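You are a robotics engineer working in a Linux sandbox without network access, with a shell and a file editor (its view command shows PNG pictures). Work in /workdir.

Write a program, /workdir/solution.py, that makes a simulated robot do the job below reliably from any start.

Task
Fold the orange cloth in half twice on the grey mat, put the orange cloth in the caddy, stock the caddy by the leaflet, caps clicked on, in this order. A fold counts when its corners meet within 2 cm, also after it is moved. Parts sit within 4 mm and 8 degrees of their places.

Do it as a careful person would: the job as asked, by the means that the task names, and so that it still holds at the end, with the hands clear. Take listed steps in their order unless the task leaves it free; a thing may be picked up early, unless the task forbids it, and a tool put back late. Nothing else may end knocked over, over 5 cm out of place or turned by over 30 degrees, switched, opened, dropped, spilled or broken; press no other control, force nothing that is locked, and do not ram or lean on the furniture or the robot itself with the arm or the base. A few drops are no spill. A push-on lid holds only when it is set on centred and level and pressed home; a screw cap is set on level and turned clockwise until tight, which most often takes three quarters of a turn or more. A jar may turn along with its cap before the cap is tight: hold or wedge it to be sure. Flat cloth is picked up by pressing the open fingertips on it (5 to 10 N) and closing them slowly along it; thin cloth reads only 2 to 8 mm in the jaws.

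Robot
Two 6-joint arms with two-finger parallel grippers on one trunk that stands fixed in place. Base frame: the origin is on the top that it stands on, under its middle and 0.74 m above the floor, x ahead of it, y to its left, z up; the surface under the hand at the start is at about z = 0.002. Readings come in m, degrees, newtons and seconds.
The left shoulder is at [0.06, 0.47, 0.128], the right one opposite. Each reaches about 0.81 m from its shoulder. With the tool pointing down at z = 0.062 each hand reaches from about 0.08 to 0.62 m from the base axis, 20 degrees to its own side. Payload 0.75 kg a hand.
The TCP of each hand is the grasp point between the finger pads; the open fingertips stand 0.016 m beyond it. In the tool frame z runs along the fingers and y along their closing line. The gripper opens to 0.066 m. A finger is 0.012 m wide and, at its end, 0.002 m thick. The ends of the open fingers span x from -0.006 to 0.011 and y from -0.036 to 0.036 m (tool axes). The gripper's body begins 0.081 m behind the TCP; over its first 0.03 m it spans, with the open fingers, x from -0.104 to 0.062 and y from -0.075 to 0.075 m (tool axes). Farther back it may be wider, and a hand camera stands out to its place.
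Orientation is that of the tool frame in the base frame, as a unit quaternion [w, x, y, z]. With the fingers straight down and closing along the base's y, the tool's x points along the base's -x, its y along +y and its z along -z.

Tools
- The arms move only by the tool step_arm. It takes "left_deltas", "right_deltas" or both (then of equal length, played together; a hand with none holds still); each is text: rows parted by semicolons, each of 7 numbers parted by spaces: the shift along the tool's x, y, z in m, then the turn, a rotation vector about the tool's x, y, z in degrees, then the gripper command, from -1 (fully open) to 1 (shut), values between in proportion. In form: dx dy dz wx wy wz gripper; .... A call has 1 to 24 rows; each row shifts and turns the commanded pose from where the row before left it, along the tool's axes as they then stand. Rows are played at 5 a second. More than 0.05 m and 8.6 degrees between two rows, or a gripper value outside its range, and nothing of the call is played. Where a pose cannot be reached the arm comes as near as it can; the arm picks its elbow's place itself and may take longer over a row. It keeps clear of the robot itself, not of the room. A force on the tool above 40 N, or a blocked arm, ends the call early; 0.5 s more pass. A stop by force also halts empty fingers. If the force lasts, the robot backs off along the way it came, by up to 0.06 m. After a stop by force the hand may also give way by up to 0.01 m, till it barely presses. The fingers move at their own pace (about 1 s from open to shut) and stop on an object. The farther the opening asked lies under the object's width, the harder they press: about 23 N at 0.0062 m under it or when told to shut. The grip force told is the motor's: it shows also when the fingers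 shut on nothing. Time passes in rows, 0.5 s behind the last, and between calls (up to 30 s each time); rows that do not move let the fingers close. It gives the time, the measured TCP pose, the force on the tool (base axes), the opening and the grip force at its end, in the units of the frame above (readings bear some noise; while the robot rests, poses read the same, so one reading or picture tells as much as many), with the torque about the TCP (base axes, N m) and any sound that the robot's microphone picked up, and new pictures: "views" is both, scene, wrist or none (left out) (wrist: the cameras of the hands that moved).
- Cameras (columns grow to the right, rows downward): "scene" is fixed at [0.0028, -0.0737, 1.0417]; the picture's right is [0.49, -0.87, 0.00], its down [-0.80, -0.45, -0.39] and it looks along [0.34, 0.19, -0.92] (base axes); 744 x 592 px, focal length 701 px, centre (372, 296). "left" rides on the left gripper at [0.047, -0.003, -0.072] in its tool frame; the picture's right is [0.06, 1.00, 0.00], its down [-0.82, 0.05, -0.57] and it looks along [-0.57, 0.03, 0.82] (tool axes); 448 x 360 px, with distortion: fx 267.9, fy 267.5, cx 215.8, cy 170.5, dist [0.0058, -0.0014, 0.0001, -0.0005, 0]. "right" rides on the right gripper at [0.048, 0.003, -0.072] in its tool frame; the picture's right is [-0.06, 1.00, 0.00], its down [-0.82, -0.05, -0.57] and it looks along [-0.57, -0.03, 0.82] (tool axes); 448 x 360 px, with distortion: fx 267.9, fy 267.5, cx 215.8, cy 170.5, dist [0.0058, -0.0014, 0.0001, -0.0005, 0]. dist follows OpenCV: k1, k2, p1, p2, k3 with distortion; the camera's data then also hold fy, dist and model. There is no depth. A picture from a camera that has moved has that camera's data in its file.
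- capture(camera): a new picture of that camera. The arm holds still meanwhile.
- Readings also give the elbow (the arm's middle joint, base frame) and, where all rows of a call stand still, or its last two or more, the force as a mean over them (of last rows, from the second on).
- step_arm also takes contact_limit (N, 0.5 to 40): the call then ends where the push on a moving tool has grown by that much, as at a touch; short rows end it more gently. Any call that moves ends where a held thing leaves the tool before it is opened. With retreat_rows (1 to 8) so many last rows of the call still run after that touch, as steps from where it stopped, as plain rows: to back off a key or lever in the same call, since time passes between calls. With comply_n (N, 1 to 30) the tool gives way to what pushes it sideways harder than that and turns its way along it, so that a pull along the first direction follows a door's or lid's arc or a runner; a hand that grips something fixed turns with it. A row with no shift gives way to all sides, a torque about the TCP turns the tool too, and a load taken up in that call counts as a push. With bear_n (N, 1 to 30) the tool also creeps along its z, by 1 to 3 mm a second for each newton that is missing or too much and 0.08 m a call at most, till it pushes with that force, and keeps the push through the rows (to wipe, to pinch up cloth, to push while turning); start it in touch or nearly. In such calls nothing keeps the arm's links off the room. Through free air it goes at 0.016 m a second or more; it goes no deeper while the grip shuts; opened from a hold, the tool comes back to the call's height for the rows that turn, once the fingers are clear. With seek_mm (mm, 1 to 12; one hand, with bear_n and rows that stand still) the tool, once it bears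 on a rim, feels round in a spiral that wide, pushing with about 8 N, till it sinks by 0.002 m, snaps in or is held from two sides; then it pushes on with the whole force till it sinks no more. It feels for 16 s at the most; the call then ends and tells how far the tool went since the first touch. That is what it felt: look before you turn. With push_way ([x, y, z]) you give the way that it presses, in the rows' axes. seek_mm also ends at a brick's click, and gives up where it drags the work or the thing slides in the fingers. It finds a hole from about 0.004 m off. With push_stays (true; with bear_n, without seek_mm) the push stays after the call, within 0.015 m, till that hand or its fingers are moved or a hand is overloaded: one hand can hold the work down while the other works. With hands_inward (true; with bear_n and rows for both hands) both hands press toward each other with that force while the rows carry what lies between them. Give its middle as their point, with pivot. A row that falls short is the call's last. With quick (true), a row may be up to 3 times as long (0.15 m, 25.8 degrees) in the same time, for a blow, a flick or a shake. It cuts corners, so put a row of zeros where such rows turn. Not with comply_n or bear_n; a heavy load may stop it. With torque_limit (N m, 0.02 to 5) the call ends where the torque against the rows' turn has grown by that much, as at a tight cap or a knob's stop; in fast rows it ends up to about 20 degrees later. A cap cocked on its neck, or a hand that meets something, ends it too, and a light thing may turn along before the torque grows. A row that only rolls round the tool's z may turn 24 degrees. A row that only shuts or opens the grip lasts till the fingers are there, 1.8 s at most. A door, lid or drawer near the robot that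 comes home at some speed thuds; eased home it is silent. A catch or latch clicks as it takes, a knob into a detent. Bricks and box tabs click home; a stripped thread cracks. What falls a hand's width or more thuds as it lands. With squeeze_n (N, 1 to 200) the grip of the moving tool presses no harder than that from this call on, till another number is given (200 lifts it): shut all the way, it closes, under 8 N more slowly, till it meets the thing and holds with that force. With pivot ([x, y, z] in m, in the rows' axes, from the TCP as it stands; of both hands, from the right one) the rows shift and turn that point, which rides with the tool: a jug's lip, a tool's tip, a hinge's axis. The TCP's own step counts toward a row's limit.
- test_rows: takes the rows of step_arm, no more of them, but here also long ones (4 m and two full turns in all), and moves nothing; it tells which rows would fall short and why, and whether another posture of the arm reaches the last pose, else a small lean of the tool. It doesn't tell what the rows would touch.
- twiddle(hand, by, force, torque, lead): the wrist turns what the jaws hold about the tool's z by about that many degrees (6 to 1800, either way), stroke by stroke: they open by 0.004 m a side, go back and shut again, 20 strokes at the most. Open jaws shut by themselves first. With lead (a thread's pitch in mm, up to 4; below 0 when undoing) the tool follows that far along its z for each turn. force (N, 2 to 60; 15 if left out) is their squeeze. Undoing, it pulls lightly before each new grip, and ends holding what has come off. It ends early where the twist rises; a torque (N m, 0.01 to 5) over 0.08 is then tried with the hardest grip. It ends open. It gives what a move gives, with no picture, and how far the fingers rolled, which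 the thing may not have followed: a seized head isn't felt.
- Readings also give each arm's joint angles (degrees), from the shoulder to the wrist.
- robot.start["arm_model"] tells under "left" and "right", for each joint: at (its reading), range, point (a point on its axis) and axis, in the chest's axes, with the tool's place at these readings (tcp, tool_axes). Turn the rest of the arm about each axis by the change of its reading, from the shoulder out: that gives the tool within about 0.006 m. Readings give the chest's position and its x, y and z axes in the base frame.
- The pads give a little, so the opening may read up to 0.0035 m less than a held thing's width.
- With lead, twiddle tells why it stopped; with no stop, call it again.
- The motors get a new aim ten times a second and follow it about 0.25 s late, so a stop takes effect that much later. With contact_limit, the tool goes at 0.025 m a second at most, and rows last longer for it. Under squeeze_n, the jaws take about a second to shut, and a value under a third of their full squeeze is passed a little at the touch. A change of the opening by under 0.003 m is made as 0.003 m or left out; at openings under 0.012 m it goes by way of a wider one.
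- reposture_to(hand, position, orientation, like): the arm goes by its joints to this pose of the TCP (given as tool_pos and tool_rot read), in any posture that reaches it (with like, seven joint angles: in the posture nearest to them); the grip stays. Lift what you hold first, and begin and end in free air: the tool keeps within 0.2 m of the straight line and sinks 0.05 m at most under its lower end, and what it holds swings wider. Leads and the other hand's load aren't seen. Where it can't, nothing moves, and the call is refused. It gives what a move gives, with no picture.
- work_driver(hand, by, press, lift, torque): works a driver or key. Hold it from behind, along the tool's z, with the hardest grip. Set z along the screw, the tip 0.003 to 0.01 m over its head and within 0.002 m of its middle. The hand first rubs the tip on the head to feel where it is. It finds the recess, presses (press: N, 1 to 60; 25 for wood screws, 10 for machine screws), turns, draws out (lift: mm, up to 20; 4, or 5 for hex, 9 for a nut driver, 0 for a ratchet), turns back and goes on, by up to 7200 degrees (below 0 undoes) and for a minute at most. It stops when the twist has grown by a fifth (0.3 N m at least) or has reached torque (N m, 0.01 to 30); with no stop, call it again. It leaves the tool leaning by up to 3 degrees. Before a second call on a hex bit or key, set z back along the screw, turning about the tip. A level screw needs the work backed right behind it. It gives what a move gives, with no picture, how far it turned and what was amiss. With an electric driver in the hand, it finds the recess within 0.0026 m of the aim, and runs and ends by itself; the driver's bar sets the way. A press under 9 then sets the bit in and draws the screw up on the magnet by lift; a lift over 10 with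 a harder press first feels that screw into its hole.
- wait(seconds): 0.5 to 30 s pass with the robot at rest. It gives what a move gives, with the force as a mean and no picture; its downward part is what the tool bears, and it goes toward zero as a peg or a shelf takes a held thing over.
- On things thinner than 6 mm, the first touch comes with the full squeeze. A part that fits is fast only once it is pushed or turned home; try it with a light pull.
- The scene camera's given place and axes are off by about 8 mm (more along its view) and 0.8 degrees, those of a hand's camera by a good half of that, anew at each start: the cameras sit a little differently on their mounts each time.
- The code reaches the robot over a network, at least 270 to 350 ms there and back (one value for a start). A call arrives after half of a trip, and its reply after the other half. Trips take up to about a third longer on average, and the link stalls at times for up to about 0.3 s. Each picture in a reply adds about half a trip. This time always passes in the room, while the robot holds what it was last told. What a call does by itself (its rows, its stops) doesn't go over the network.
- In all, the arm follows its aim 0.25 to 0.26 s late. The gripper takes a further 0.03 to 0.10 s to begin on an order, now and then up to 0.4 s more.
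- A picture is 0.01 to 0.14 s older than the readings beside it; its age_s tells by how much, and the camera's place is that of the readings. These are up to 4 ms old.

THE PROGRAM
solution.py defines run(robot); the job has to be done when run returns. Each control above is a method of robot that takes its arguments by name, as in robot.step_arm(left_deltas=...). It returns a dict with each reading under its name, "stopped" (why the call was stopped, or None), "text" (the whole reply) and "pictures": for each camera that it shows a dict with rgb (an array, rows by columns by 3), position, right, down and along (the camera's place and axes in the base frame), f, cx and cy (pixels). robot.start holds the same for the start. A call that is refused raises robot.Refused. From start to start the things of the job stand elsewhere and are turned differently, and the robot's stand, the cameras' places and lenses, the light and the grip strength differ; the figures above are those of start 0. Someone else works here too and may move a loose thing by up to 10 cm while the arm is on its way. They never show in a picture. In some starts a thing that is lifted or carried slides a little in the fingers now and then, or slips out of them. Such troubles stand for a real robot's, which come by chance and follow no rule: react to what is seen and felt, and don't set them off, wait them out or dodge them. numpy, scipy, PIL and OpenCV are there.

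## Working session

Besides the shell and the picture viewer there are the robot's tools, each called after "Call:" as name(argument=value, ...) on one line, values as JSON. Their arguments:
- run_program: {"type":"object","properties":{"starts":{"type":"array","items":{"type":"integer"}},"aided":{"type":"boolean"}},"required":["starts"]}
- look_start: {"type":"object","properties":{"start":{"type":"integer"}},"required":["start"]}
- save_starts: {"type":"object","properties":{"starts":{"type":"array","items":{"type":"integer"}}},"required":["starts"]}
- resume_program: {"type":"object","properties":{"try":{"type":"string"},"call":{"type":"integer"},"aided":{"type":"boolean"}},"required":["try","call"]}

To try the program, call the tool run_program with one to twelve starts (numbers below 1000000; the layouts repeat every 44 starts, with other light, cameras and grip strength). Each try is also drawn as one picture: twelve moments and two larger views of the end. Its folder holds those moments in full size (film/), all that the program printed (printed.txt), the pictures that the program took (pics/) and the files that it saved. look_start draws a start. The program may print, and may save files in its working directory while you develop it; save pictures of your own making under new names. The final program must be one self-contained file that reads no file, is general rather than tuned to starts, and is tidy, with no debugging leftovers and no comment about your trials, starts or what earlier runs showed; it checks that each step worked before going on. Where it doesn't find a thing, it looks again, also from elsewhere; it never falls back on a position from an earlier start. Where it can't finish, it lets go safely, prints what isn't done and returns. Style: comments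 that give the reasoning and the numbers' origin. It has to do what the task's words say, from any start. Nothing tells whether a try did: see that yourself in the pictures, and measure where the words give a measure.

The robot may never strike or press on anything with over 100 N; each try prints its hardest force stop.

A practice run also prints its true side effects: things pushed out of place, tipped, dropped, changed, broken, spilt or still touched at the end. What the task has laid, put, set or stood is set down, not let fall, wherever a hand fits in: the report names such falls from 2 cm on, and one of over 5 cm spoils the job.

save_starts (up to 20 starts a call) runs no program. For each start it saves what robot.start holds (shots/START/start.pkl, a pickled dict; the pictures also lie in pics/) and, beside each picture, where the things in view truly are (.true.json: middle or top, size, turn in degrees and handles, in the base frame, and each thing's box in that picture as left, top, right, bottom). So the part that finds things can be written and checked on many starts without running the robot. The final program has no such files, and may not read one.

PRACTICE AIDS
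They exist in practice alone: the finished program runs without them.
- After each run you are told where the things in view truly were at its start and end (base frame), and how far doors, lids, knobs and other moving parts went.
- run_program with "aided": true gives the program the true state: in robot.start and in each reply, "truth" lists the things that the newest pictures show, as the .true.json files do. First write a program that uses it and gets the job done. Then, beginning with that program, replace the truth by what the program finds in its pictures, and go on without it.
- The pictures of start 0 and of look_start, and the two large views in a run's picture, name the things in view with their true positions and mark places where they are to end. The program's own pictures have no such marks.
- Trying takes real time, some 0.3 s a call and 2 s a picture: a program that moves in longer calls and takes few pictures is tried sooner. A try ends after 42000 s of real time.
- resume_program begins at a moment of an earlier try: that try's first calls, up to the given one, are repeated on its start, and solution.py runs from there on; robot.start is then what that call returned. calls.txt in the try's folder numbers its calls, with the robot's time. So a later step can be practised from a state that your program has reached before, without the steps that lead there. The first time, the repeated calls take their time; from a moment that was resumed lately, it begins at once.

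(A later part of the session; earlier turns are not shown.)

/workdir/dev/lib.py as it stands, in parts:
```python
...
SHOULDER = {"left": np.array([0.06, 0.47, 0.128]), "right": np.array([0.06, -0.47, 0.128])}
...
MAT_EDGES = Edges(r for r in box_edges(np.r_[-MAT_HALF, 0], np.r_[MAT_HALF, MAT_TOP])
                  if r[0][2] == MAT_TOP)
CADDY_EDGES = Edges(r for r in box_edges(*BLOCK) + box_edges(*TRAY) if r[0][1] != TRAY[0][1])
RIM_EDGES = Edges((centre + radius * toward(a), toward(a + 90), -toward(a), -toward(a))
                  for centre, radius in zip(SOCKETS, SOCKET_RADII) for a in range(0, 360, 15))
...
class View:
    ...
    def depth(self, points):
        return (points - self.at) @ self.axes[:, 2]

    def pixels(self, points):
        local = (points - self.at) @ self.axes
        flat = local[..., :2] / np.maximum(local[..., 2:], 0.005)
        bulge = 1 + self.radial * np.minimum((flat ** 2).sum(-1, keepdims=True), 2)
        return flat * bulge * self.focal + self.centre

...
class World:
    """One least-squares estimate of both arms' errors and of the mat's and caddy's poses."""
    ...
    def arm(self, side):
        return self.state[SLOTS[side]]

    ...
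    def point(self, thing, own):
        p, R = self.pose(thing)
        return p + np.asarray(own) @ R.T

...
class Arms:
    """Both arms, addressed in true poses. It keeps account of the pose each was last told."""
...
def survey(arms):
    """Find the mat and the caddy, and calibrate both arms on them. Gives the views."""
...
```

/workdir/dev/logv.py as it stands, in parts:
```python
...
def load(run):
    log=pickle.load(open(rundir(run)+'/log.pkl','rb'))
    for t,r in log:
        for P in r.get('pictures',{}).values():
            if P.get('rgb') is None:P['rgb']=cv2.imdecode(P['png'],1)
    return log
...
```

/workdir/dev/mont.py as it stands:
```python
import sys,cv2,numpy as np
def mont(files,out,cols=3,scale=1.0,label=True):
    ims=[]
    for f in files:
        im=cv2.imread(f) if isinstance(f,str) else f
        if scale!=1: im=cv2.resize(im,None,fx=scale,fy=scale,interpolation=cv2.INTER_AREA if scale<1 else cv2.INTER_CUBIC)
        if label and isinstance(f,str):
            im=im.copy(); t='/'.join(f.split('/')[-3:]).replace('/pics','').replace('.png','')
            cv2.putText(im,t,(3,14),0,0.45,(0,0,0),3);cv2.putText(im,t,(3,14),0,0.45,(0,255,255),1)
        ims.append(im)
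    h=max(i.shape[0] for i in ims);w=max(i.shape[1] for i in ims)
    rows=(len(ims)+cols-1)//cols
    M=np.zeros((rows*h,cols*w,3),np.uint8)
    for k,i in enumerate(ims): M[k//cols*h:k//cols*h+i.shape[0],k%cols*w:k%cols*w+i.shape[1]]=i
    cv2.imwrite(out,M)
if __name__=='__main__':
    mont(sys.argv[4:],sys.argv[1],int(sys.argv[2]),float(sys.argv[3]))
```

```bash
cd /workdir; cat src/b_view.py
```

```text
# ---------------------------------------------------------------------------------------------
# Pictures, and the calibration of the arms from them
# ---------------------------------------------------------------------------------------------

# Sizes of the mat and the caddy, measured in pictures. The caddy's own frame has x along the
# row of sockets, from the first to the last of the leaflet, and y from them toward the tray.
MAT_HALF = np.array([0.21, 0.19])
MAT_TOP = 0.002
BLOCK = (np.array([-0.1, -0.125, 0.0]), np.array([0.1, -0.063, 0.024]))
TRAY = (np.array([-0.1, -0.063, 0.0]), np.array([0.1, 0.125, 0.034]))
TRAY_MIDDLE = np.array([0.0, 0.031, 0.004])
TRAY_HALF = np.array([0.096, 0.09])
SOCKETS = np.array([[x, -0.094, 0.024] for x in (-0.07025, -0.01925, 0.02875, 0.07075)])
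SOCKET_RADII = (0.0165, 0.0215, 0.013, 0.0175)
SOCKET_DEPTH = 0.02

# Colours are told by ln(red / green) and ln(blue / green), which shade hardly changes. Each
# camera's cast is taken out by bringing the wooden top to these values.
WOOD = np.array([0.25, -0.48])


class Edges:
    """Points on a thing's edges, with the edge's direction and the normals of both its faces."""

    def __init__(self, rows):
        self.at, self.along, self.first, self.second = (np.array(c, float) for c in zip(*rows))


def box_edges(low, high, spacing=0.009):
    rows, axes = [], np.eye(3)
    for a, i, j in itertools.product(range(3), (0, 1), (0, 1)):
        b, c = (a + 1) % 3, (a + 2) % 3
        count = max(1, int((high[a] - low[a]) / spacing))
        for t in (np.arange(count) + 0.5) / count:
            p = np.empty(3)
            p[a], p[b], p[c] = low[a] + (high[a] - low[a]) * t, (low, high)[i][b], (low, high)[j][c]
            rows.append((p, axes[a], axes[b] * (2 * i - 1), axes[c] * (2 * j - 1)))
    return rows


MAT_EDGES = Edges(r for r in box_edges(np.r_[-MAT_HALF, 0], np.r_[MAT_HALF, MAT_TOP])
                  if r[0][2] == MAT_TOP)
CADDY_EDGES = Edges(r for r in box_edges(*BLOCK) + box_edges(*TRAY) if r[0][1] != TRAY[0][1])
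RIM_EDGES = Edges((centre + radius * toward(a), toward(a + 90), -toward(a), -toward(a))
                  for centre, radius in zip(SOCKETS, SOCKET_RADII) for a in range(0, 360, 15))


def finger_lines(opening, sign):
    """The corners of a fingertip and the directions of the two long edges that outline the finger
    in its hand's camera (tool frame; triangulated from pictures at several openings)."""
    near, far = (np.array([x, sign * opening / 2, TIP[2]]) for x in (0.0074, -0.0028))
    return near, far, np.array([0.18, sign * 0.511, -1]), np.array([-0.363, sign * 0.101, -1])


def finger_edges(opening):
    rows = []
    for sign in (-1, 1):
        near, far, outer, inner = finger_lines(opening, sign)
        for start, way, steps, out in ((near, outer, np.linspace(0.002, 0.03, 14), [1, 0, 0]),
                                       (far, inner, np.linspace(0.003, 0.055, 20), [0, -sign, 0]),
                                       (near, far - near, np.linspace(0.2, 0.8, 6), [0, -sign, 0])):
            rows += [(start + way * t, unit(way), out, out) for t in steps]
    return Edges(rows)


def read_pose(reply, side):
    turn = Rotation.from_quat(np.roll(reply[side + "_tool_rot"], -1))
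    return np.array(reply[side + "_tool_pos"], float), turn.as_matrix()


def sample(image, pixels, order=1, outside=None):
    mode = {"mode": "nearest"} if outside is None else {"cval": outside}
    return ndimage.map_coordinates(image, [pixels[..., 1], pixels[..., 0]], order=order, **mode)


def blobs(mask, least):
    """The connected parts of a mask with at least so many pixels, the largest first."""
    count, labels, stats, _ = cv2.connectedComponentsWithStats(mask.astype(np.uint8))
    order = sorted(range(1, count), key=lambda k: -stats[k, cv2.CC_STAT_AREA])
    return [labels == k for k in order if stats[k, cv2.CC_STAT_AREA] >= least]


def grow(mask, pixels):
    """The mask widened by so many pixels, or narrowed for a negative number."""
    disc = cv2.getStructuringElement(cv2.MORPH_ELLIPSE, (2 * abs(pixels) + 1,) * 2)
    return (cv2.dilate if pixels > 0 else cv2.erode)(mask.astype(np.uint8), disc) > 0


class View:
    """A hand camera's picture with the best estimate of where it was taken."""

    def __init__(self, reply, side, world):
        picture = reply["pictures"][side]
        self.side, self.world, self.rgb = side, world, picture["rgb"]
        self.shape = self.rgb.shape[:2]
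        self.opening = reply[side + "_opening"]
        p, R = read_pose(reply, side)
        self.joints = inverse(side, p, R)
        axes = np.array([picture["right"], picture["down"], picture["along"]]).T
        self.given_mount = R.T @ (picture["position"] - p), R.T @ axes
        self.given_focal = np.array([picture["f"], picture.get("fy", picture["f"])])
        self.centre = np.array([picture["cx"], picture["cy"]]) - 0.5
        self.radial = picture.get("dist", [0.0])[0]
        self.play = np.zeros(6)     # what the arm's model misses in this one posture
        self.smooth = cv2.GaussianBlur(self.rgb.astype(np.float32), (0, 0), 0.7) + 4
        world.mounts.setdefault(side, self.given_mount)
        self.balance()
        self.place()

    def balance(self):
        cast = self.world.casts.get(self.side, np.zeros(2))
        image = self.smooth * np.exp([-cast[0], 0, -cast[1]]).astype(np.float32)
        red, green, blue = np.moveaxis(image, 2, 0)
        level = image.mean(axis=2)
        self.light = np.log(level)
        self.red, self.blue = np.log(red / green), np.log(blue / green)
        # Differences instead of ratios keep a blurred edge in its place.
        self.tealness, self.warmth = (green - red) / level, (red - blue) / level

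    def place(self):
        """Take up the newest calibration."""
        self.tool = self.world.tool_pose(self.side, self.joints, self.play)
        self.at, self.axes = self.world.camera_pose(self.side, self.tool)
        self.focal = self.given_focal * (1 + self.world.arm(self.side)[FOCAL] / 100)
        mask = np.zeros(self.shape, np.uint8)
        for sign in (-1, 1):
            near, far, outer, inner = finger_lines(self.opening, sign)
            # The last two corners take in the bulge at the finger's root.
            corners = [near, far, far + inner * 0.085, near + outer * 0.055,
                       near + outer * 0.046 + [0.005, 0, 0], near + outer * 0.046 + [0.005, sign * 0.05, 0],
                       near + outer * 0.07 + [-0.03, sign * 0.05, 0]]
            outline = self.pixels(self.from_tool(np.array(corners)))
            cv2.fillConvexPoly(mask, cv2.convexHull(np.round(outline).astype(np.int32)), 1)
        self.free = ~grow(mask, 3)

    def from_tool(self, points):
        return self.tool[0] + points @ self.tool[1].T

    def depth(self, points):
        return (points - self.at) @ self.axes[:, 2]

    def pixels(self, points):
        local = (points - self.at) @ self.axes
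        flat = local[..., :2] / np.maximum(local[..., 2:], 0.005)
        bulge = 1 + self.radial * np.minimum((flat ** 2).sum(-1, keepdims=True), 2)
        return flat * bulge * self.focal + self.centre

    def rays(self, pixels):
        flat = (np.asarray(pixels, float) - self.centre) / self.focal
        flat = flat / (1 + self.radial * (flat ** 2).sum(-1, keepdims=True))
        return np.concatenate([flat, np.ones_like(flat[..., :1])], axis=-1) @ self.axes.T

    def on_plane(self, pixels, z):
        rays = self.rays(pixels)
        return self.at + rays * (z - self.at[2]) / np.minimum(rays[..., 2:], -1e-3)

    def sees(self, points):
        return (sample(self.free, self.pixels(points), 0, False) > 0) & (self.depth(points) > 0.02)

    def find_edges(self, points, along, outward, image, span, least, free=None):
        """Search across predicted edges for where the image falls most steeply going outward.

        Gives the indices of the points with such a fall, its pixels and the pixel normals.
        """
        start = self.pixels(points)
        tangent = unit(self.pixels(points + along * 1e-3) - start)
        normal = tangent[:, ::-1] * [1, -1]
        normal *= np.sign(((self.pixels(points + outward * 1e-3) - start) * normal).sum(1))[:, None]
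        steps = np.arange(-span - 2, span + 2.1, 0.5)
        line = start[:, None] + steps[None, :, None] * normal[:, None]
        profile = np.mean([sample(image, line + k * tangent[:, None]) for k in (-1.5, 0, 1.5)], 0)
        steps, fall = steps[2:-2], profile[:, :-4] - profile[:, 4:]
        fall = fall * sample(self.free if free is None else free, line[:, 2:-2], 0, False)
        peak = np.argmax(fall * (1 - 0.3 * np.abs(steps) / span), 1).clip(1, len(steps) - 2)
        before, top, after = (fall[np.arange(len(points)), peak + k] for k in (-1, 0, 1))
        shift = 0.25 * (before - after) / np.minimum(before - 2 * top + after, -1e-6)
        found = start + (steps[peak] + shift.clip(-0.5, 0.5))[:, None] * normal
        good = np.flatnonzero((top > least) & (before > 0) & (after > 0) & (self.depth(points) > 0.02))
        return good, found[good], normal[good]

    def slopes(self, points, normals):
        """How far the points' pixels move along the normals for a m of their own motion."""
        local = (points - self.at) @ self.axes
        scaled = normals * self.focal / local[:, 2:]
        along = -(scaled * local[:, :2]).sum(1, keepdims=True) / local[:, 2:]
        return np.hstack([scaled, along]) @ self.axes.T

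    def teal(self):
        return (self.red < -0.3) & (self.blue > -0.42) & (self.blue < 0.1 - 0.1 * self.red)

    def grey(self):
        return (np.abs(self.red) < 0.15) & (np.abs(self.blue) < 0.25)

    def orange(self):
        return (self.red > 0.2 - 0.36 * self.blue) & (self.blue < -0.2) & (self.red < -1.5 * self.blue)


def moved(pose, change):
    """A pose shifted by change[:3] (mm) and turned by change[3:] about its own origin."""
    return pose[0] + change[:3] * 1e-3, rot(change[3:]) @ pose[1]


def difference(pose, other):
    return np.r_[(pose[0] - other[0]) * 1e3, rotvec(pose[1] @ other[1].T)]


# What is unknown about an arm, with its likely size (mm, degrees, degrees per N m, per cent).
# The tool is some mm and 2 to 6 degrees off its reading and the camera about 5 mm and 0.4 degrees
# off its given mount; these terms explain that to about 1 mm and 0.15 degrees, the PLAY.
ZEROS, SAG, STAND, MOUNT, FOCAL = slice(0, 6), slice(6, 12), slice(12, 18), slice(18, 24), 24
ARM_SPREAD = np.r_[1.5, 1, 1.2, 2.5, 2.5, 2, 0.01, 0.04, 0.4, 0.7, 0.7, 2,
                   6, 3, 3, 0.25, 0.25, 0.01, 4, 4, 4, 0.25, 0.25, 0.25, 0.5]
PLAY = np.r_[0.8, 0.8, 0.8, 0.15, 0.15, 0.15]
# The caddy may rest with one end on the mat, hence its leeway in height and tilt.
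THING_SPREAD = {"mat": np.r_[30, 30, 0.05, 0.01, 0.01, 6], "caddy": np.r_[30, 30, 0.6, 0.15, 0.15, 8]}
SLOTS = {"left": slice(0, 25), "right": slice(25, 50), "mat": slice(50, 56), "caddy": slice(56, 62)}


class World:
    """One least-squares estimate of both arms' errors and of the mat's and caddy's poses."""

    def __init__(self):
        self.state = np.zeros(62)
        self.cov = np.diag(np.r_[ARM_SPREAD, ARM_SPREAD, THING_SPREAD["mat"], THING_SPREAD["caddy"]] ** 2)
        self.rough, self.mounts, self.casts = {}, {}, {}

    def arm(self, side):
        return self.state[SLOTS[side]]

    def pose(self, thing):
        return moved(self.rough[thing], self.state[SLOTS[thing]])

    def point(self, thing, own):
        p, R = self.pose(thing)
        return p + np.asarray(own) @ R.T

    def own(self, thing, points):
        p, R = self.pose(thing)
        return (points - p) @ R

    def put(self, thing, x, y, yaw):
        """Start afresh from a rough pose of the thing."""
        slot = SLOTS[thing]
        self.rough[thing] = np.array([x, y, 0.0]), rot_z(yaw)
        self.state[slot] = 0
        self.cov[slot, :] = self.cov[:, slot] = 0
        self.cov[slot, slot] = np.diag(THING_SPREAD[thing] ** 2)

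    def tool_pose(self, side, joints, play=np.zeros(6), errors=None):
        """Where the tool truly is at these joint readings."""
        e = self.arm(side) if errors is None else errors
        p, R, _, _ = forward(side, joints + e[ZEROS] + e[SAG] * gravity_torque(side, joints))
        origin, tilt = moved((SHOULDER[side], np.eye(3)), e[STAND])
        return moved((origin + tilt @ (p - SHOULDER[side]), tilt @ R), play)

    def joints_for(self, side, pose):
        """The joint readings at which the tool truly has this pose."""
        e = self.arm(side)
        origin, tilt = moved((SHOULDER[side], np.eye(3)), e[STAND])
        joints = inverse(side, SHOULDER[side] + tilt.T @ (pose[0] - origin), tilt.T @ pose[1]) - e[ZEROS]
        return joints - e[SAG] * gravity_torque(side, joints)

    def camera_pose(self, side, tool, errors=None):
        e = self.arm(side) if errors is None else errors
        p, R = moved(self.mounts[side], e[MOUNT])
        return tool[0] + tool[1] @ p, tool[1] @ R

    def learn_cast(self, views):
        """The commonest warm colour in a camera's pictures of the table is the wood's."""
        side = views[0].side
        old = self.casts.get(side, np.zeros(2))
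        warm = np.concatenate([np.stack([v.red, v.blue], -1)[v.free & (v.light > 4)][::5] for v in views])
        counts, reds, blues = np.histogram2d(*(warm + old).T, (np.arange(0.1, 0.48, 0.01),
                                                               np.arange(-0.72, -0.27, 0.01)))
        i, j = np.unravel_index(ndimage.gaussian_filter(counts, 3).argmax(), counts.shape)
        self.casts[side] = np.array([reds[i], blues[j]]) - WOOD
        for view in views:
            view.balance()

    def sightings(self, view, thing, span):
        """Edge points of a thing in a view: a list of (points, their pixels, pixel normals)."""
        if thing == "fingers":
            e = finger_edges(view.opening)
            points, R = view.from_tool(e.at), view.tool[1]
            i, found, normal = view.find_edges(points, e.along @ R.T, e.first @ R.T, -view.light, span,
                                               0.25, np.ones(view.shape, bool))
            return [(points[i], found, normal)]
        p, R = self.pose(thing)
        plans = {"mat": [(MAT_EDGES, -view.warmth, span, 0.15)],
                 "caddy": [(CADDY_EDGES, view.tealness, span, 0.15), (RIM_EDGES, view.light, min(span, 8), 0.12)]}
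        result = []
        for e, image, reach, least in plans[thing]:
            points, along, first, second = p + e.at @ R.T, e.along @ R.T, e.first @ R.T, e.second @ R.T
            keep = view.sees(points)
            if e is CADDY_EDGES:    # only its outline: there one face is seen and the other is not
                sight = view.at - points
                keep &= ((sight * first).sum(1) > 0) != ((sight * second).sum(1) > 0)
            outward = (first + second) * ([1, 1, 0] if e is MAT_EDGES else 1)
            i, found, normal = view.find_edges(points[keep], along[keep], outward[keep], image, reach, least)
            inside, outside = found - 2.5 * normal, found + 2.5 * normal
            if e is MAT_EDGES:
                fits = (sample(view.warmth, inside) < 0.3) & (sample(view.tealness, inside) < 0.2)
                fits &= sample(view.red, outside) < 0.45
            else:
                fits = sample(view.tealness, outside if e is RIM_EDGES else inside) > 0.2
            result.append((points[keep][i][fits], found[fits], normal[fits]))
        return result

    def adjust(self, views, things, spans):
        """Fit the estimate to the things' edges in these views, searching ever closer (pixels).

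        The estimate so far counts as prior knowledge, so each view should be given only once.
        """
        prior, weight = self.state.copy(), np.linalg.inv(self.cov)
        for span in spans:
            normal, gradient, plays = weight.copy(), weight @ (self.state - prior), []
            for view in views:
                view.place()
                H, g = self.equations(view, things, span)
                own = np.linalg.inv(H[-6:, -6:] + np.diag(PLAY ** -2.0))
                pull = g[-6:] + view.play / PLAY ** 2
                normal += H[:-6, :-6] - H[:-6, -6:] @ own @ H[-6:, :-6]
                gradient += g[:-6] - H[:-6, -6:] @ own @ pull
                plays.append((own @ pull, own @ H[-6:, :-6]))
            step = -np.linalg.solve(normal, gradient)
            self.state += step
            for view, (alone, coupled) in zip(views, plays):
                view.play = view.play - alone - coupled @ step
        self.cov = np.linalg.inv(normal)
        for view in views:
            view.place()

    def equations(self, view, things, span):
        """Normal equations of one view in the state and, last, the view's own play."""
        side, size, camera = view.side, len(self.state) + 6, (view.at, view.axes)
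        motion = np.zeros((6, size))    # of the camera, for each unknown
        for k, change in enumerate(np.eye(FOCAL + 1)[:FOCAL] * 1e-3):
            errors = self.arm(side) + change
            tool = self.tool_pose(side, view.joints, view.play, errors)
            motion[:, SLOTS[side].start + k] = difference(self.camera_pose(side, tool, errors), camera) * 1e3
        for k, change in enumerate(np.eye(6) * 1e-3):
            motion[:, k - 6] = difference(self.camera_pose(side, moved(view.tool, change)), camera) * 1e3
        on_mount = np.zeros(size, bool)
        on_mount[SLOTS[side]][MOUNT] = True

        def rigid(slopes, arms):
            return np.hstack([slopes * 1e-3, np.radians(np.cross(arms, slopes))])

        H, g = np.zeros((size, size)), np.zeros(size)
        for thing in things:
            for points, found, normal in self.sightings(view, thing, span):
                shown, slopes = view.pixels(points), view.slopes(points, normal)
                J = -rigid(slopes, points - view.at) @ motion
                if thing == "fingers":
                    J *= on_mount
                else:
                    J[:, SLOTS[thing]] = rigid(slopes, points - self.pose(thing)[0])
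                J[:, SLOTS[side].start + FOCAL] = ((shown - view.centre) * normal).sum(1) / 100
                miss = ((shown - found) * normal).sum(1)
                # Neighbouring points share their errors, so each counts as good to 1 pixel only.
                scale = max(1.0, span / 5)
                weights = 1 / (scale ** 2 + (miss * 1.5) ** 2)
                H += J.T @ (J * weights[:, None])
                g += J.T @ (weights * miss)
        return H, g

    def support(self, views, thing):
        """How many points of each kind of the thing's edges lie within a pixel of the estimate."""
        return np.sum([[np.sum(np.abs(((view.pixels(points) - found) * normal).sum(1)) < 1)
                        for points, found, normal in self.sightings(view, thing, 4)] for view in views], 0)

    def copy(self):
        return self.state.copy(), self.cov.copy(), dict(self.rough)

    def restore(self, saved, views=()):
        self.state, self.cov, self.rough = saved[0].copy(), saved[1].copy(), dict(saved[2])
        for view in views:
            view.play = np.zeros(6)
            view.place()


class Map:
    """A square grid over the table, for what the views show as seen from straight above."""

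    def __init__(self, low, high, cell):
        self.low, self.cell = np.array(low[:2], float), cell
        self.shape = tuple(np.ceil((np.array(high[:2]) - self.low) / cell).astype(int)[::-1])

    def points(self, z):
        rows, columns = np.indices(self.shape)
        return self.to_table(np.stack([columns, rows], -1), z)

    def to_table(self, cells, z):
        xy = self.low + np.asarray(cells) * self.cell
        return np.concatenate([xy, np.full_like(xy[..., :1], z)], axis=-1)

    def to_cells(self, points):
        return (np.asarray(points)[..., :2] - self.low) / self.cell

    def warp(self, view, image, z):
        """The image on the plane at height z, and where the view sees that plane."""
        points = self.points(z)
        return sample(image.astype(np.float32), view.pixels(points)), view.sees(points)


TABLE = Map((-0.1, -0.65), (0.7, 0.65), 0.005)


def find_rectangle(views, colour, half, z):
    """x, y and yaw (up to half a turn) of the rectangle that this colour fills best, or None."""
    votes, seen = np.zeros(TABLE.shape), np.zeros(TABLE.shape)
    for view in views:
        mask, visible = TABLE.warp(view, colour(view), z)
        votes += (2 * mask - 1) * visible
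        seen += visible
    votes = (votes / np.maximum(seen, 1)).astype(np.float32)
    reach = int(norm(half) / TABLE.cell) + 6
    offsets = np.moveaxis(np.indices((2 * reach + 1,) * 2)[::-1] - reach, 0, -1) * TABLE.cell
    best = (0.15 * 4 * half.prod() / TABLE.cell ** 2, None)    # less than that is no find
    for yaw in range(0, 180, 3):
        beyond = (np.abs(offsets @ rot_z(yaw)[:2, :2]) - half).max(-1)
        # The colour should fill the rectangle and be missing from a band around it.
        kernel = np.where(beyond < 0, 1, np.where(beyond < 0.025, -1, 0)).astype(np.float32)
        score = cv2.filter2D(votes, -1, kernel, borderType=cv2.BORDER_CONSTANT)
        _, top, _, cell = cv2.minMaxLoc(score)
        if top > best[0]:
            best = top, (*TABLE.to_table(cell, z)[:2], yaw)
    return best[1]


WIDE = (30, 22, 16, 11, 8, 6, 4, 3, 3)      # 6 degrees of error are 28 pixels
CLOSE = (8, 5, 3, 3)


def find_caddy(world, views, others=()):
    """Find the caddy anew. Its outline leaves the heading open; the sockets' rims settle it."""
    rough = find_rectangle(views, View.teal, np.array([0.1, 0.125]), 0.02)
    if rough is None:
        return False
    saved, tries = world.copy(), []
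    for quarter in range(4):
        world.put("caddy", rough[0], rough[1], rough[2] + 90 * quarter)
        world.adjust(views, ("caddy", *others), WIDE)
        outline, rims = world.support(views, "caddy")
        tries.append((outline + 2 * rims, rims, world.pose("caddy")))
        world.restore(saved, views)
    _, rims, (p, R) = max(tries, key=lambda t: t[0])
    if rims >= 15:
        world.put("caddy", p[0], p[1], heading(R[:, 0]))
    return rims >= 15
```

```bash
cd /workdir; cat src/c_arm.py; cat dev/hook.py; cat dev/x1.py; cat dev/build.py; cat dev/logv.py
```

```text
# ---------------------------------------------------------------------------------------------
# Moving the arms
# ---------------------------------------------------------------------------------------------

ROWS_PER_CALL = 24
ROW_TURN = 8.0      # of the 8.6 degrees that a row may turn
TRAVEL = 0.035      # m a row (0.18 m/s) in free air
SAFE_Z = 0.19       # the fingertips then clear the tallest part, 0.118, with a cap in them


class Arms:
    """Both arms, addressed in true poses. It keeps account of the pose each was last told."""

    def __init__(self, robot, world):
        self.robot, self.world, self.reply = robot, world, robot.start
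        self.told = {side: read_pose(self.reply, side) for side in SHOULDER}
        self.jaws = {side: self.opening(side) for side in SHOULDER}

    def joints(self, side):
        return inverse(side, *read_pose(self.reply, side))

    def pose(self, side):
        return self.world.tool_pose(side, self.joints(side))

    def aim(self, side):
        """The true pose that the last command stands for."""
        return self.world.tool_pose(side, inverse(side, *self.told[side]))

    def opening(self, side):
        return self.reply[side + "_opening"]

    def play(self, tracks, look=False, **options):
        """Run equally long tracks of (joint readings, opening), one per hand, as rows."""
        count = len(next(iter(tracks.values())))
        for first in range(0, count, ROWS_PER_CALL):
            rows, passed = {}, {}
            for side, track in tracks.items():
                lines, passed[side] = [], [self.told[side]]
                for joints, opening in track[first:first + ROWS_PER_CALL]:
                    (p0, R0), (p, R) = passed[side][-1], forward(side, joints)[:2]
                    grip = np.clip(1 - 2 * opening / FULL_OPENING, -1, 1)
                    lines.append(" ".join(f"{v:.6f}" for v in (*R0.T @ (p - p0), *rotvec(R0.T @ R), grip)))
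                    passed[side].append((p, R))
                rows[side + "_deltas"] = "; ".join(lines)
                self.jaws[side] = opening
            last = first + ROWS_PER_CALL >= count
            self.reply = self.robot.step_arm(**rows, views="wrist" if look and last else "none", **options)
            dbg_move(self, passed, options)  #DBG
            for side in tracks:
                self.told[side] = read_pose(self.reply, side) if self.reply["stopped"] else passed[side][-1]
            if self.reply["stopped"]:
                return False
        return True

    def track(self, routes, step):
        """Tracks along routes of poses; the hands pass their n-th poses at the same time."""
        tracks = {side: [] for side in routes}
        here = {side: self.aim(side) for side in routes}
        for leg in zip(*routes.values()):
            count = 1
            for side, end in zip(routes, leg):
                swing, roll = swing_and_roll(side, here[side], end)
                count = max(count, norm(end[0] - here[side][0]) / step, np.hypot(norm(swing), roll) / ROW_TURN)
            count = int(np.ceil(count))
            for side, end in zip(routes, leg):
                poses = between(side, here[side], end, np.arange(1, count + 1) / count)
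                tracks[side] += [(self.world.joints_for(side, pose), self.jaws[side]) for pose in poses]
                here[side] = end
        return tracks

    def move_all(self, routes, step=TRAVEL, rest=0, look=False, **options):
        tracks = self.track(routes, step)
        # A picture is up to 0.14 s older than its readings, so the hand rests a row before it.
        rest = max(rest, int(look))
        return self.play({side: t + t[-1:] * rest for side, t in tracks.items()}, look, **options)

    def move(self, side, *route, **options):
        return self.move_all({side: route}, **options)

    def set_jaws(self, openings, rows=1, look=False, **options):
        tracks = {side: [(inverse(side, *self.told[side]), o)
                         for o in np.linspace(self.jaws[side], opening, rows + 1)[1:]]
                  for side, opening in openings.items()}
        return self.play(tracks, look, **options)

    def view(self, side):
        """The hand's picture at the end of the last move, or a new one."""
        if side not in self.reply.get("pictures", {}):
            self.reply = {**self.reply, "pictures": self.robot.capture(camera=side)["pictures"]}
        return View(self.reply, side, self.world)

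    def look(self, poses):
        self.move_all({side: [pose] for side, pose in poses.items()}, look=True)
        return [self.view(side) for side in poses]


# ---------------------------------------------------------------------------------------------
# The first look round
# ---------------------------------------------------------------------------------------------

def survey_pose(x, y, yaw):
    return np.array([x, y, 0.27]), tool_rot(yaw, -12)


# Places over the table from which the cameras cover all that the hands can reach. The fingers hide
# the lower corners of a picture, so the views overlap and turn.
SURVEY = [{"left": survey_pose(*left), "right": survey_pose(*right)} for left, right in (
    ((0.33, 0.42, 0), (0.27, -0.16, 10)), ((0.30, 0.24, 0), (0.25, -0.30, 40)),
    ((0.33, 0.20, -50), (0.36, -0.34, 90)), ((0.27, 0.32, -110), (0.20, -0.22, -10)),
    ((0.30, 0.42, -150), (0.40, -0.26, 130)), ((0.42, 0.36, -120), (0.30, -0.22, 60)))]
PARKED = {"left": (np.array([0.30, 0.36, 0.27]), tool_rot(-20)),
          "right": (np.array([0.28, -0.44, 0.27]), tool_rot(20))}


def check_poses(side, target, turns, leans, height):
    """Reachable poses that look at the target from several sides."""
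    outward = heading(target - SHOULDER[side])
    poses = [looking_at(target, outward + turn, lean, height) for turn, lean in zip(turns, leans)]
    return [pose for pose in poses if reachable(side, *pose) and pose[0][0] < 0.45]


def survey(arms):
    """Find the mat and the caddy, and calibrate both arms on them. Gives the views."""
    world = arms.world
    arms.set_jaws({side: FULL_OPENING for side in SHOULDER})
    views = [view for poses in SURVEY for view in arms.look(poses)]
    for side in SHOULDER:
        own = [view for view in views if view.side == side]
        world.mounts[side] = (np.mean([v.given_mount[0] for v in own], 0),
                              Rotation.from_matrix([v.given_mount[1] for v in own]).mean().as_matrix())
        world.learn_cast(own)
    world.adjust(views, ("fingers",), WIDE)

    mat = find_rectangle(views, View.grey, MAT_HALF, MAT_TOP)
    if mat is None:
        raise Trouble("the mat was not found")
    world.put("mat", *mat)
    if not find_caddy(world, [view for view in views if view.side == "left"], ("mat",)):
        raise Trouble("the caddy was not found")

    # Lower and leaning postures, like those of the work, pin the joints' zeros down.
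    middle = world.pose("mat")[0]
    for offset, turns, leans in (((0.12, 0.1), (-25, 25), (25, 10)), ((-0.1, 0.1), (-70, 0, 70), (0, 20, 0)),
                                 ((0.1, -0.1), (-40, 40), (-15, 15))):
        for pose in check_poses("right", middle + [*offset, 0], turns, leans, 0.16):
            views += arms.look({"right": pose})
    arms.move("right", PARKED["right"])
    for target, turns, leans in ((world.point("caddy", SOCKETS.mean(0)), (-100, -35, 35, 100), (0, -15, 0, 0)),
                                 (middle + [-0.05, 0.13, 0], (-20, 15), (15, 30)),
                                 (middle + [0.08, 0.08, 0], (0,), (35,))):
        for pose in check_poses("left", target, turns, leans, 0.18):
            views += arms.look({"left": pose})
    arms.move("left", PARKED["left"])
    world.adjust(views, ("mat", "caddy"), WIDE)
    return views
# ---- dev only ----
import pickle, os, sys, time, traceback
np.set_printoptions(precision=4, suppress=True, linewidth=220)
LOG = []; TAG = ['']
def dbg(*a):
    with open('dbg.txt', 'a') as f: print(*a, file=f)
def dbg_tag(t): TAG[0] = t; dbg('##', t)
def dbg_img(name, im):
    os.makedirs('dbg', exist_ok=True); cv2.imwrite('dbg/%03d_%s.jpg' % (len(LOG) - 1, name), im)
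def dbg_move(arms, passed, options):
    r = arms.reply; LOG[-1][1]['_passed'] = passed
    extra = [l for l in r['text'].split('\n') if not l.startswith(('left_', 'right_', 'chest', 'left joints', 'right joints', 'time_s', 'truth'))]
    for s in passed:
        p, R = read_pose(r, s)
        dbg('%3d %5.0f' % (len(LOG) - 1, r['time_s']), s[0], 'n%d' % (len(passed[s]) - 1), np.round(arms.pose(s)[0] + arms.pose(s)[1] @ TIP, 4), 'e', np.round(difference((p, R), passed[s][-1]), 1), 'F', r[s + '_contact_force'], 'op', r[s + '_opening'], r[s + '_grasp_force'], options or '', str(extra)[:300] if extra else '')
def dbg_truth(name):
    for _, r in LOG[::-1]:
        for t in r.get('truth', []):
            if t['name'] == name: return t
class Rec:
    def __init__(s, robot):
        s.r = robot; s.start = robot.start; s.Refused = robot.Refused; LOG.append(('start', dict(robot.start)))
    def __getattr__(s, name):
        def f(**k):
            r = getattr(s.r, name)(**k); d = dict(r); d['_call'] = (name, k); LOG.append((TAG[0], d)); return r
        return f
def dbg_save(name, obj):
    """state for resuming at the present call"""
    pickle.dump(obj, open('state_%s_%d.pkl' % (name, len(LOG) - 1), 'wb'))
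def dev_run(robot, main):
    try: main(Rec(robot))
    except Exception: dbg(traceback.format_exc()); print(traceback.format_exc()[-1500:])
    finally:
        for _, r in LOG:
            if 'pictures' in r: r['pictures'] = {c: {**P, 'rgb': None, 'png': cv2.imencode('.png', P['rgb'])[1]} for c, P in r['pictures'].items()}
        pickle.dump(LOG, open('log.pkl', 'wb'))
def main(robot):
    w=World();arms=Arms(robot,w)
    views=survey(arms)
    for s in SHOULDER:dbg(s,np.round(w.arm(s),2))
    for t,n in(('mat','grey mat'),('caddy','teal cleaning caddy')):
        dbg(t,w.pose(t)[0],heading(w.pose(t)[1][:,0]),dbg_truth(n))
    for v in views:dbg(v.side,np.round(v.play,2),w.support([v],'mat'),w.support([v],'caddy'))
    dbg_save('survey',(w,arms.told,arms.jaws))
    rng=np.random.default_rng(0);dbg_tag('fric')
    for base in ({'left':(np.array([.33,.2,.2]),tool_rot(-60)),'right':(np.array([.3,-.25,.15]),tool_rot(30))},{'left':(np.array([.35,.3,.17]),tool_rot(20)),'right':(np.array([.45,-.12,.12]),tool_rot(40,20))}):
        arms.move_all({s:[p] for s,p in base.items()},rest=2)
        q={s:inverse(s,*arms.told[s]) for s in base}
        for k in range(25):
            for s in q:q[s]=q[s]+rng.normal(size=6)*rng.choice([.15,.5,1.2])*[1,.7,.7,1,1,1]+(w.joints_for(s,base[s])-q[s])*.1
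            arms.play({s:[(q[s],.066)]*3 for s in q})
"""build.py dev [experiment.py] | final | lib"""
import sys,glob,re
parts=[open(f).read().rstrip('\n')+'\n' for f in sorted(glob.glob('/workdir/src/*.py'))]
src='\n\n'.join(parts)
if sys.argv[1]=='final':
    src='\n'.join(l for l in src.split('\n') if not l.rstrip().endswith('#DBG'))
    assert 'dbg' not in src.lower()
    open('/workdir/solution.py','w').write(src)
else:
    src=src.replace('def run(robot):','def main(robot):')+'\n\n'+open('/workdir/dev/hook.py').read()
    open('/workdir/dev/lib.py','w').write(src)
    if sys.argv[1]=='dev':
        if len(sys.argv)>2:src+='\n\n'+open(sys.argv[2]).read()
        src+='\n\ndef run(robot):\n    dev_run(robot, main)\n'
        open('/workdir/solution.py','w').write(src)
compile(src,'s','exec')
import sys,pickle,cv2,numpy as np,glob
sys.path.insert(0,'/workdir/dev')
from mont import mont
def rundir(run):return sorted(glob.glob(f'/workdir/runs/{run}'))[-1]
def load(run):
    log=pickle.load(open(rundir(run)+'/log.pkl','rb'))
    for t,r in log:
        for P in r.get('pictures',{}).values():
            if P.get('rgb') is None:P['rgb']=cv2.imdecode(P['png'],1)
    return log
def pics(run,sel=None,cam=None,tag=None):
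    log=load(run);out=[]
    for i,(t,r) in enumerate(log):
        if sel and i not in sel:continue
        if tag and not t.startswith(tag):continue
        for c,P in r.get('pictures',{}).items():
            if cam and c not in cam:continue
            im=np.ascontiguousarray(P['rgb'][...,::-1])
            if c=='scene' and cam!=['scene']:im=cv2.resize(im,(452,360),interpolation=cv2.INTER_AREA)[:,:448].copy()
            s=f'{i} {t} {c[0]}';cv2.putText(im,s,(3,20),0,0.7,(0,0,0),4);cv2.putText(im,s,(3,20),0,0.7,(0,255,255),1);out.append(im)
    return out
if __name__=='__main__':
    a=sys.argv;sel=[i for p in a[2].split(',') for i in range(int(p.split('-')[0]),int(p.split('-')[-1])+1)]
    ims=[i for run in a[1].split(',') for i in pics(run,sel,a[5].split(',') if len(a)>5 else None)]
    mont(ims,'/workdir/dev/v/a.png',int(a[3]),float(a[4]));print(len(ims))
```

```bash
cd /workdir; python dev/build.py lib; cat > dev/replay.py <<'E'
import sys;sys.path.insert(0,'/workdir/dev')
from lib import *
import lib
from logv import load
from mont import mont
lib.dbg_move=lambda *a:None
lib.dbg=lambda *a:print(*a)
class Replay:
    Refused=Exception
    def __init__(s,run):
        s.log=load(run);s.start=s.log[0][1];s.i=0
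    def __getattr__(s,n):
        def f(**k):
            s.i+=1;return s.log[s.i][1]
        return f
def draw(v,things=('mat','caddy'),scale=1):
    im=cv2.resize(np.ascontiguousarray(v.rgb[...,::-1]),None,fx=scale,fy=scale,interpolation=cv2.INTER_CUBIC)
    w=v.world
    for t,es in(('mat',[MAT_EDGES]),('caddy',[CADDY_EDGES,RIM_EDGES])):
        if t not in things or t not in w.rough:continue
        for e in es:
            P=w.point(t,e.at)
            for p in v.pixels(P)[v.depth(P)>.02]:
                cv2.circle(im,tuple(np.clip((p+.5)*scale-.5,-1e4,1e4).round().astype(int).tolist()),1,(0,0,255),-1)
    return im
E
cat > dev/t2.py <<'E'
from replay import *
r=Replay(sys.argv[1]);w=World();arms=Arms(r,w)
views=survey(arms)
for s in SHOULDER:print(s,np.round(w.arm(s),2))
print(r.start['arm_model']['left'][0] if isinstance(r.start['arm_model']['left'],list) else r.start['arm_model']['left'], r.start['chest position'])
mont([draw(v) for v in views if v.side=='left'],'/workdir/dev/v/a.png',4,1)
E
cd dev; time python t2.py 005_start14
```

```text
left [ 1.42  1.05 -1.07 -4.29 -1.34  3.39  0.   -0.06 -0.05 -0.33  0.56  0.   -0.55 12.66  3.52 -0.5   1.03  0.   -2.93  0.58 -2.72  0.19  0.09 -0.15 -0.35]
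right [ -2.03  -0.19  -0.48   3.47   2.23  -0.85   0.    -0.    -0.09  -0.02   0.05   0.02   1.41 -12.55  -1.21   0.29   0.37  -0.    -2.71  -0.17   7.08   0.32  -0.32   0.33  -0.93]
{'at': [37.6, -5.46, 0.0, 89.25, 0.07, 96.99, 37.45], 'range': [[-175.0, 175.0], [-104.0, 70.0], [0.0, 0.0], [2.0, 178.0], [-175.0, 175.0], [-105.0, 126.0], [-175.0, 175.0]], 'point': [[0.06, 0.47, -0.048], [0.06, 0.47, 0.0], [0.06, 0.47, 0.0], [0.0843, 0.4513, 0.3043], [0.2419, 0.3299, 0.326], [0.3206, 0.2693, 0.3368], [0.3194, 0.27, 0.2321]], 'axis': [[0.0, 0.0, -1.0], [0.6102, 0.7923, 0.0], [0.0, 0.0, 0.0], [0.6102, 0.7923, 0.0], [-0.7876, 0.6066, -0.1083], [0.6103, 0.7922, -0.0012], [0.0113, -0.0073, 0.9999]], 'slides': [False, False, False, False, False, False, False], 'tcp': [0.3184, 0.2707, 0.1371], 'tool_axes': [[-0.9999, 0.0019, 0.0106], [0.002, 1.0, 0.0073], [-0.0106, 0.0073, -0.9999]]} [-0.0002, 0.0001, 0.1279]
real	0m6.193s
user	0m6.205s
sys	0m0.131s
```

View /workdir/dev/v/a.png

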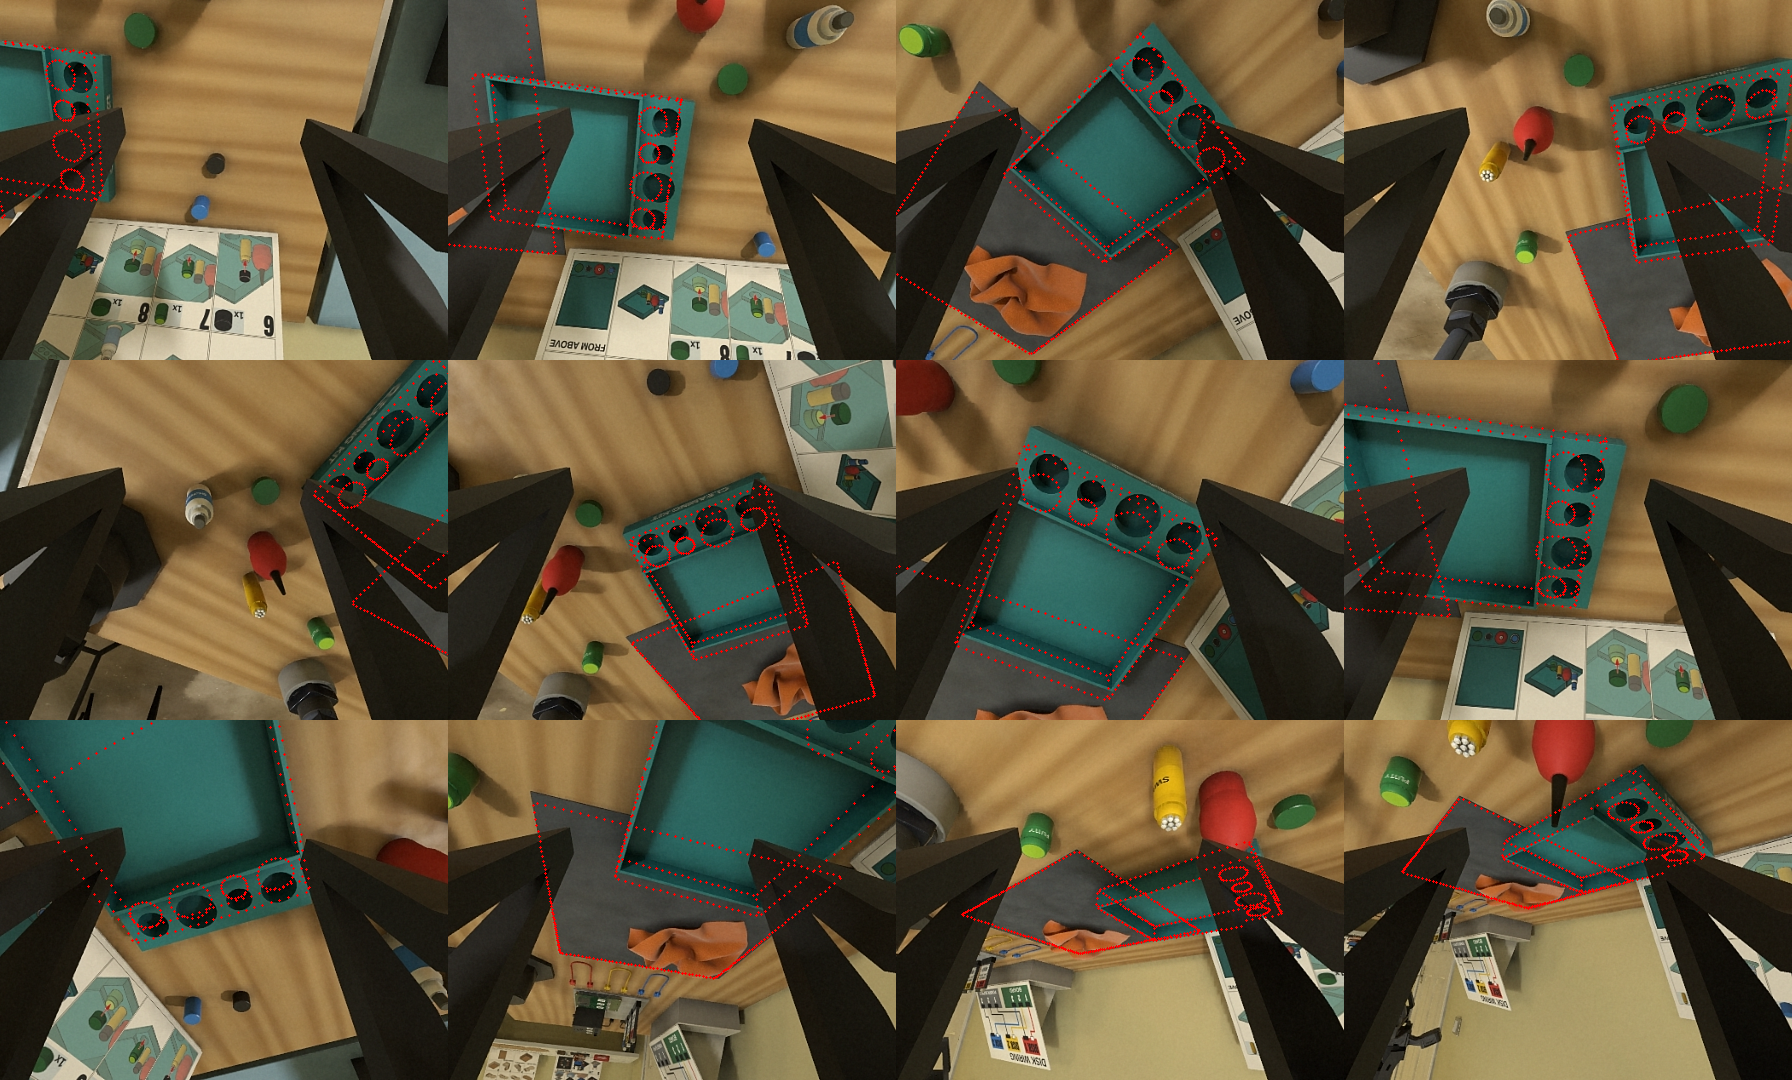

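```bash
cd /workdir/dev; cat > t3.py <<'E'
from replay import *
r=Replay(sys.argv[1])
for i,(t,x) in enumerate(r.log):
    print(i,[(t['name'][:4],t.get('centre',t.get('top')),t['yaw']) for t in x.get('truth',[]) if t['name'] in('grey mat','teal cleaning caddy')])
E
python t3.py 005_start14; python - <<'E'
import json,glob
for s in (0,1,14):
  for t in json.load(open(glob.glob(f'/workdir/shots/{s}/pics/*scene.true.json')[0])):
    if isinstance(t,dict) and ('caddy' in t['name'] or 'mat' in t['name']):print(s,t)
E
```

```text
0 [('grey', [0.375, -0.145, 0.002], -90.0), ('teal', [0.394, 0.126, 0.018], 175.0)]
1 [('grey', [0.375, -0.145, 0.002], -90.0), ('teal', [0.394, 0.126, 0.018], 175.0)]
2 [('grey', [0.375, -0.145, 0.002], -90.0), ('teal', [0.394, 0.126, 0.018], 175.0)]
3 [('grey', [0.375, -0.145, 0.002], -90.0), ('teal', [0.394, 0.126, 0.018], 175.0)]
4 [('grey', [0.375, -0.145, 0.002], -90.0), ('teal', [0.394, 0.126, 0.018], 175.0)]
5 [('grey', [0.375, -0.145, 0.002], -90.0), ('teal', [0.394, 0.126, 0.018], 175.0)]
6 [('grey', [0.375, -0.145, 0.002], -90.0), ('teal', [0.394, 0.126, 0.018], 175.0)]
7 [('grey', [0.375, -0.145, 0.002], -90.0), ('teal', [0.394, 0.126, 0.018], 175.0)]
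8 [('grey', [0.375, -0.145, 0.002], -90.0), ('teal', [0.394, 0.126, 0.018], 175.0)]
9 [('grey', [0.375, -0.145, 0.002], -90.0), ('teal', [0.394, 0.126, 0.018], 175.0)]
10 [('grey', [0.375, -0.145, 0.002], -90.0), ('teal', [0.394, 0.126, 0.018], 175.0)]
11 [('grey', [0.375, -0.145, 0.002], -90.0), ('teal', [0.394, 0.126, 0.018], 175.0)]
12 [('grey', [0.375, -0.145, 0.002], -90.0), ('teal', [0.394, 0.126, 0.018], 175.0)]
13 [('grey', [0.375, -0.145, 0.002], -90.0)]
14 [('grey', [0.375, -0.145, 0.002], -90.0)]
15 [('grey', [0.375, -0.145, 0.002], -90.0), ('teal', [0.394, 0.126, 0.018], 175.0)]
16 [('grey', [0.375, -0.145, 0.002], -90.0), ('teal', [0.394, 0.126, 0.018], 175.0)]
17 [('grey', [0.375, -0.145, 0.002], -90.0), ('teal', [0.394, 0.126, 0.018], 175.0)]
18 [('grey', [0.375, -0.145, 0.002], -90.0), ('teal', [0.394, 0.126, 0.018], 175.0)]
19 [('grey', [0.375, -0.145, 0.002], -90.0)]
20 [('grey', [0.375, -0.145, 0.002], -90.0)]
21 [('grey', [0.375, -0.145, 0.002], -90.0)]
```

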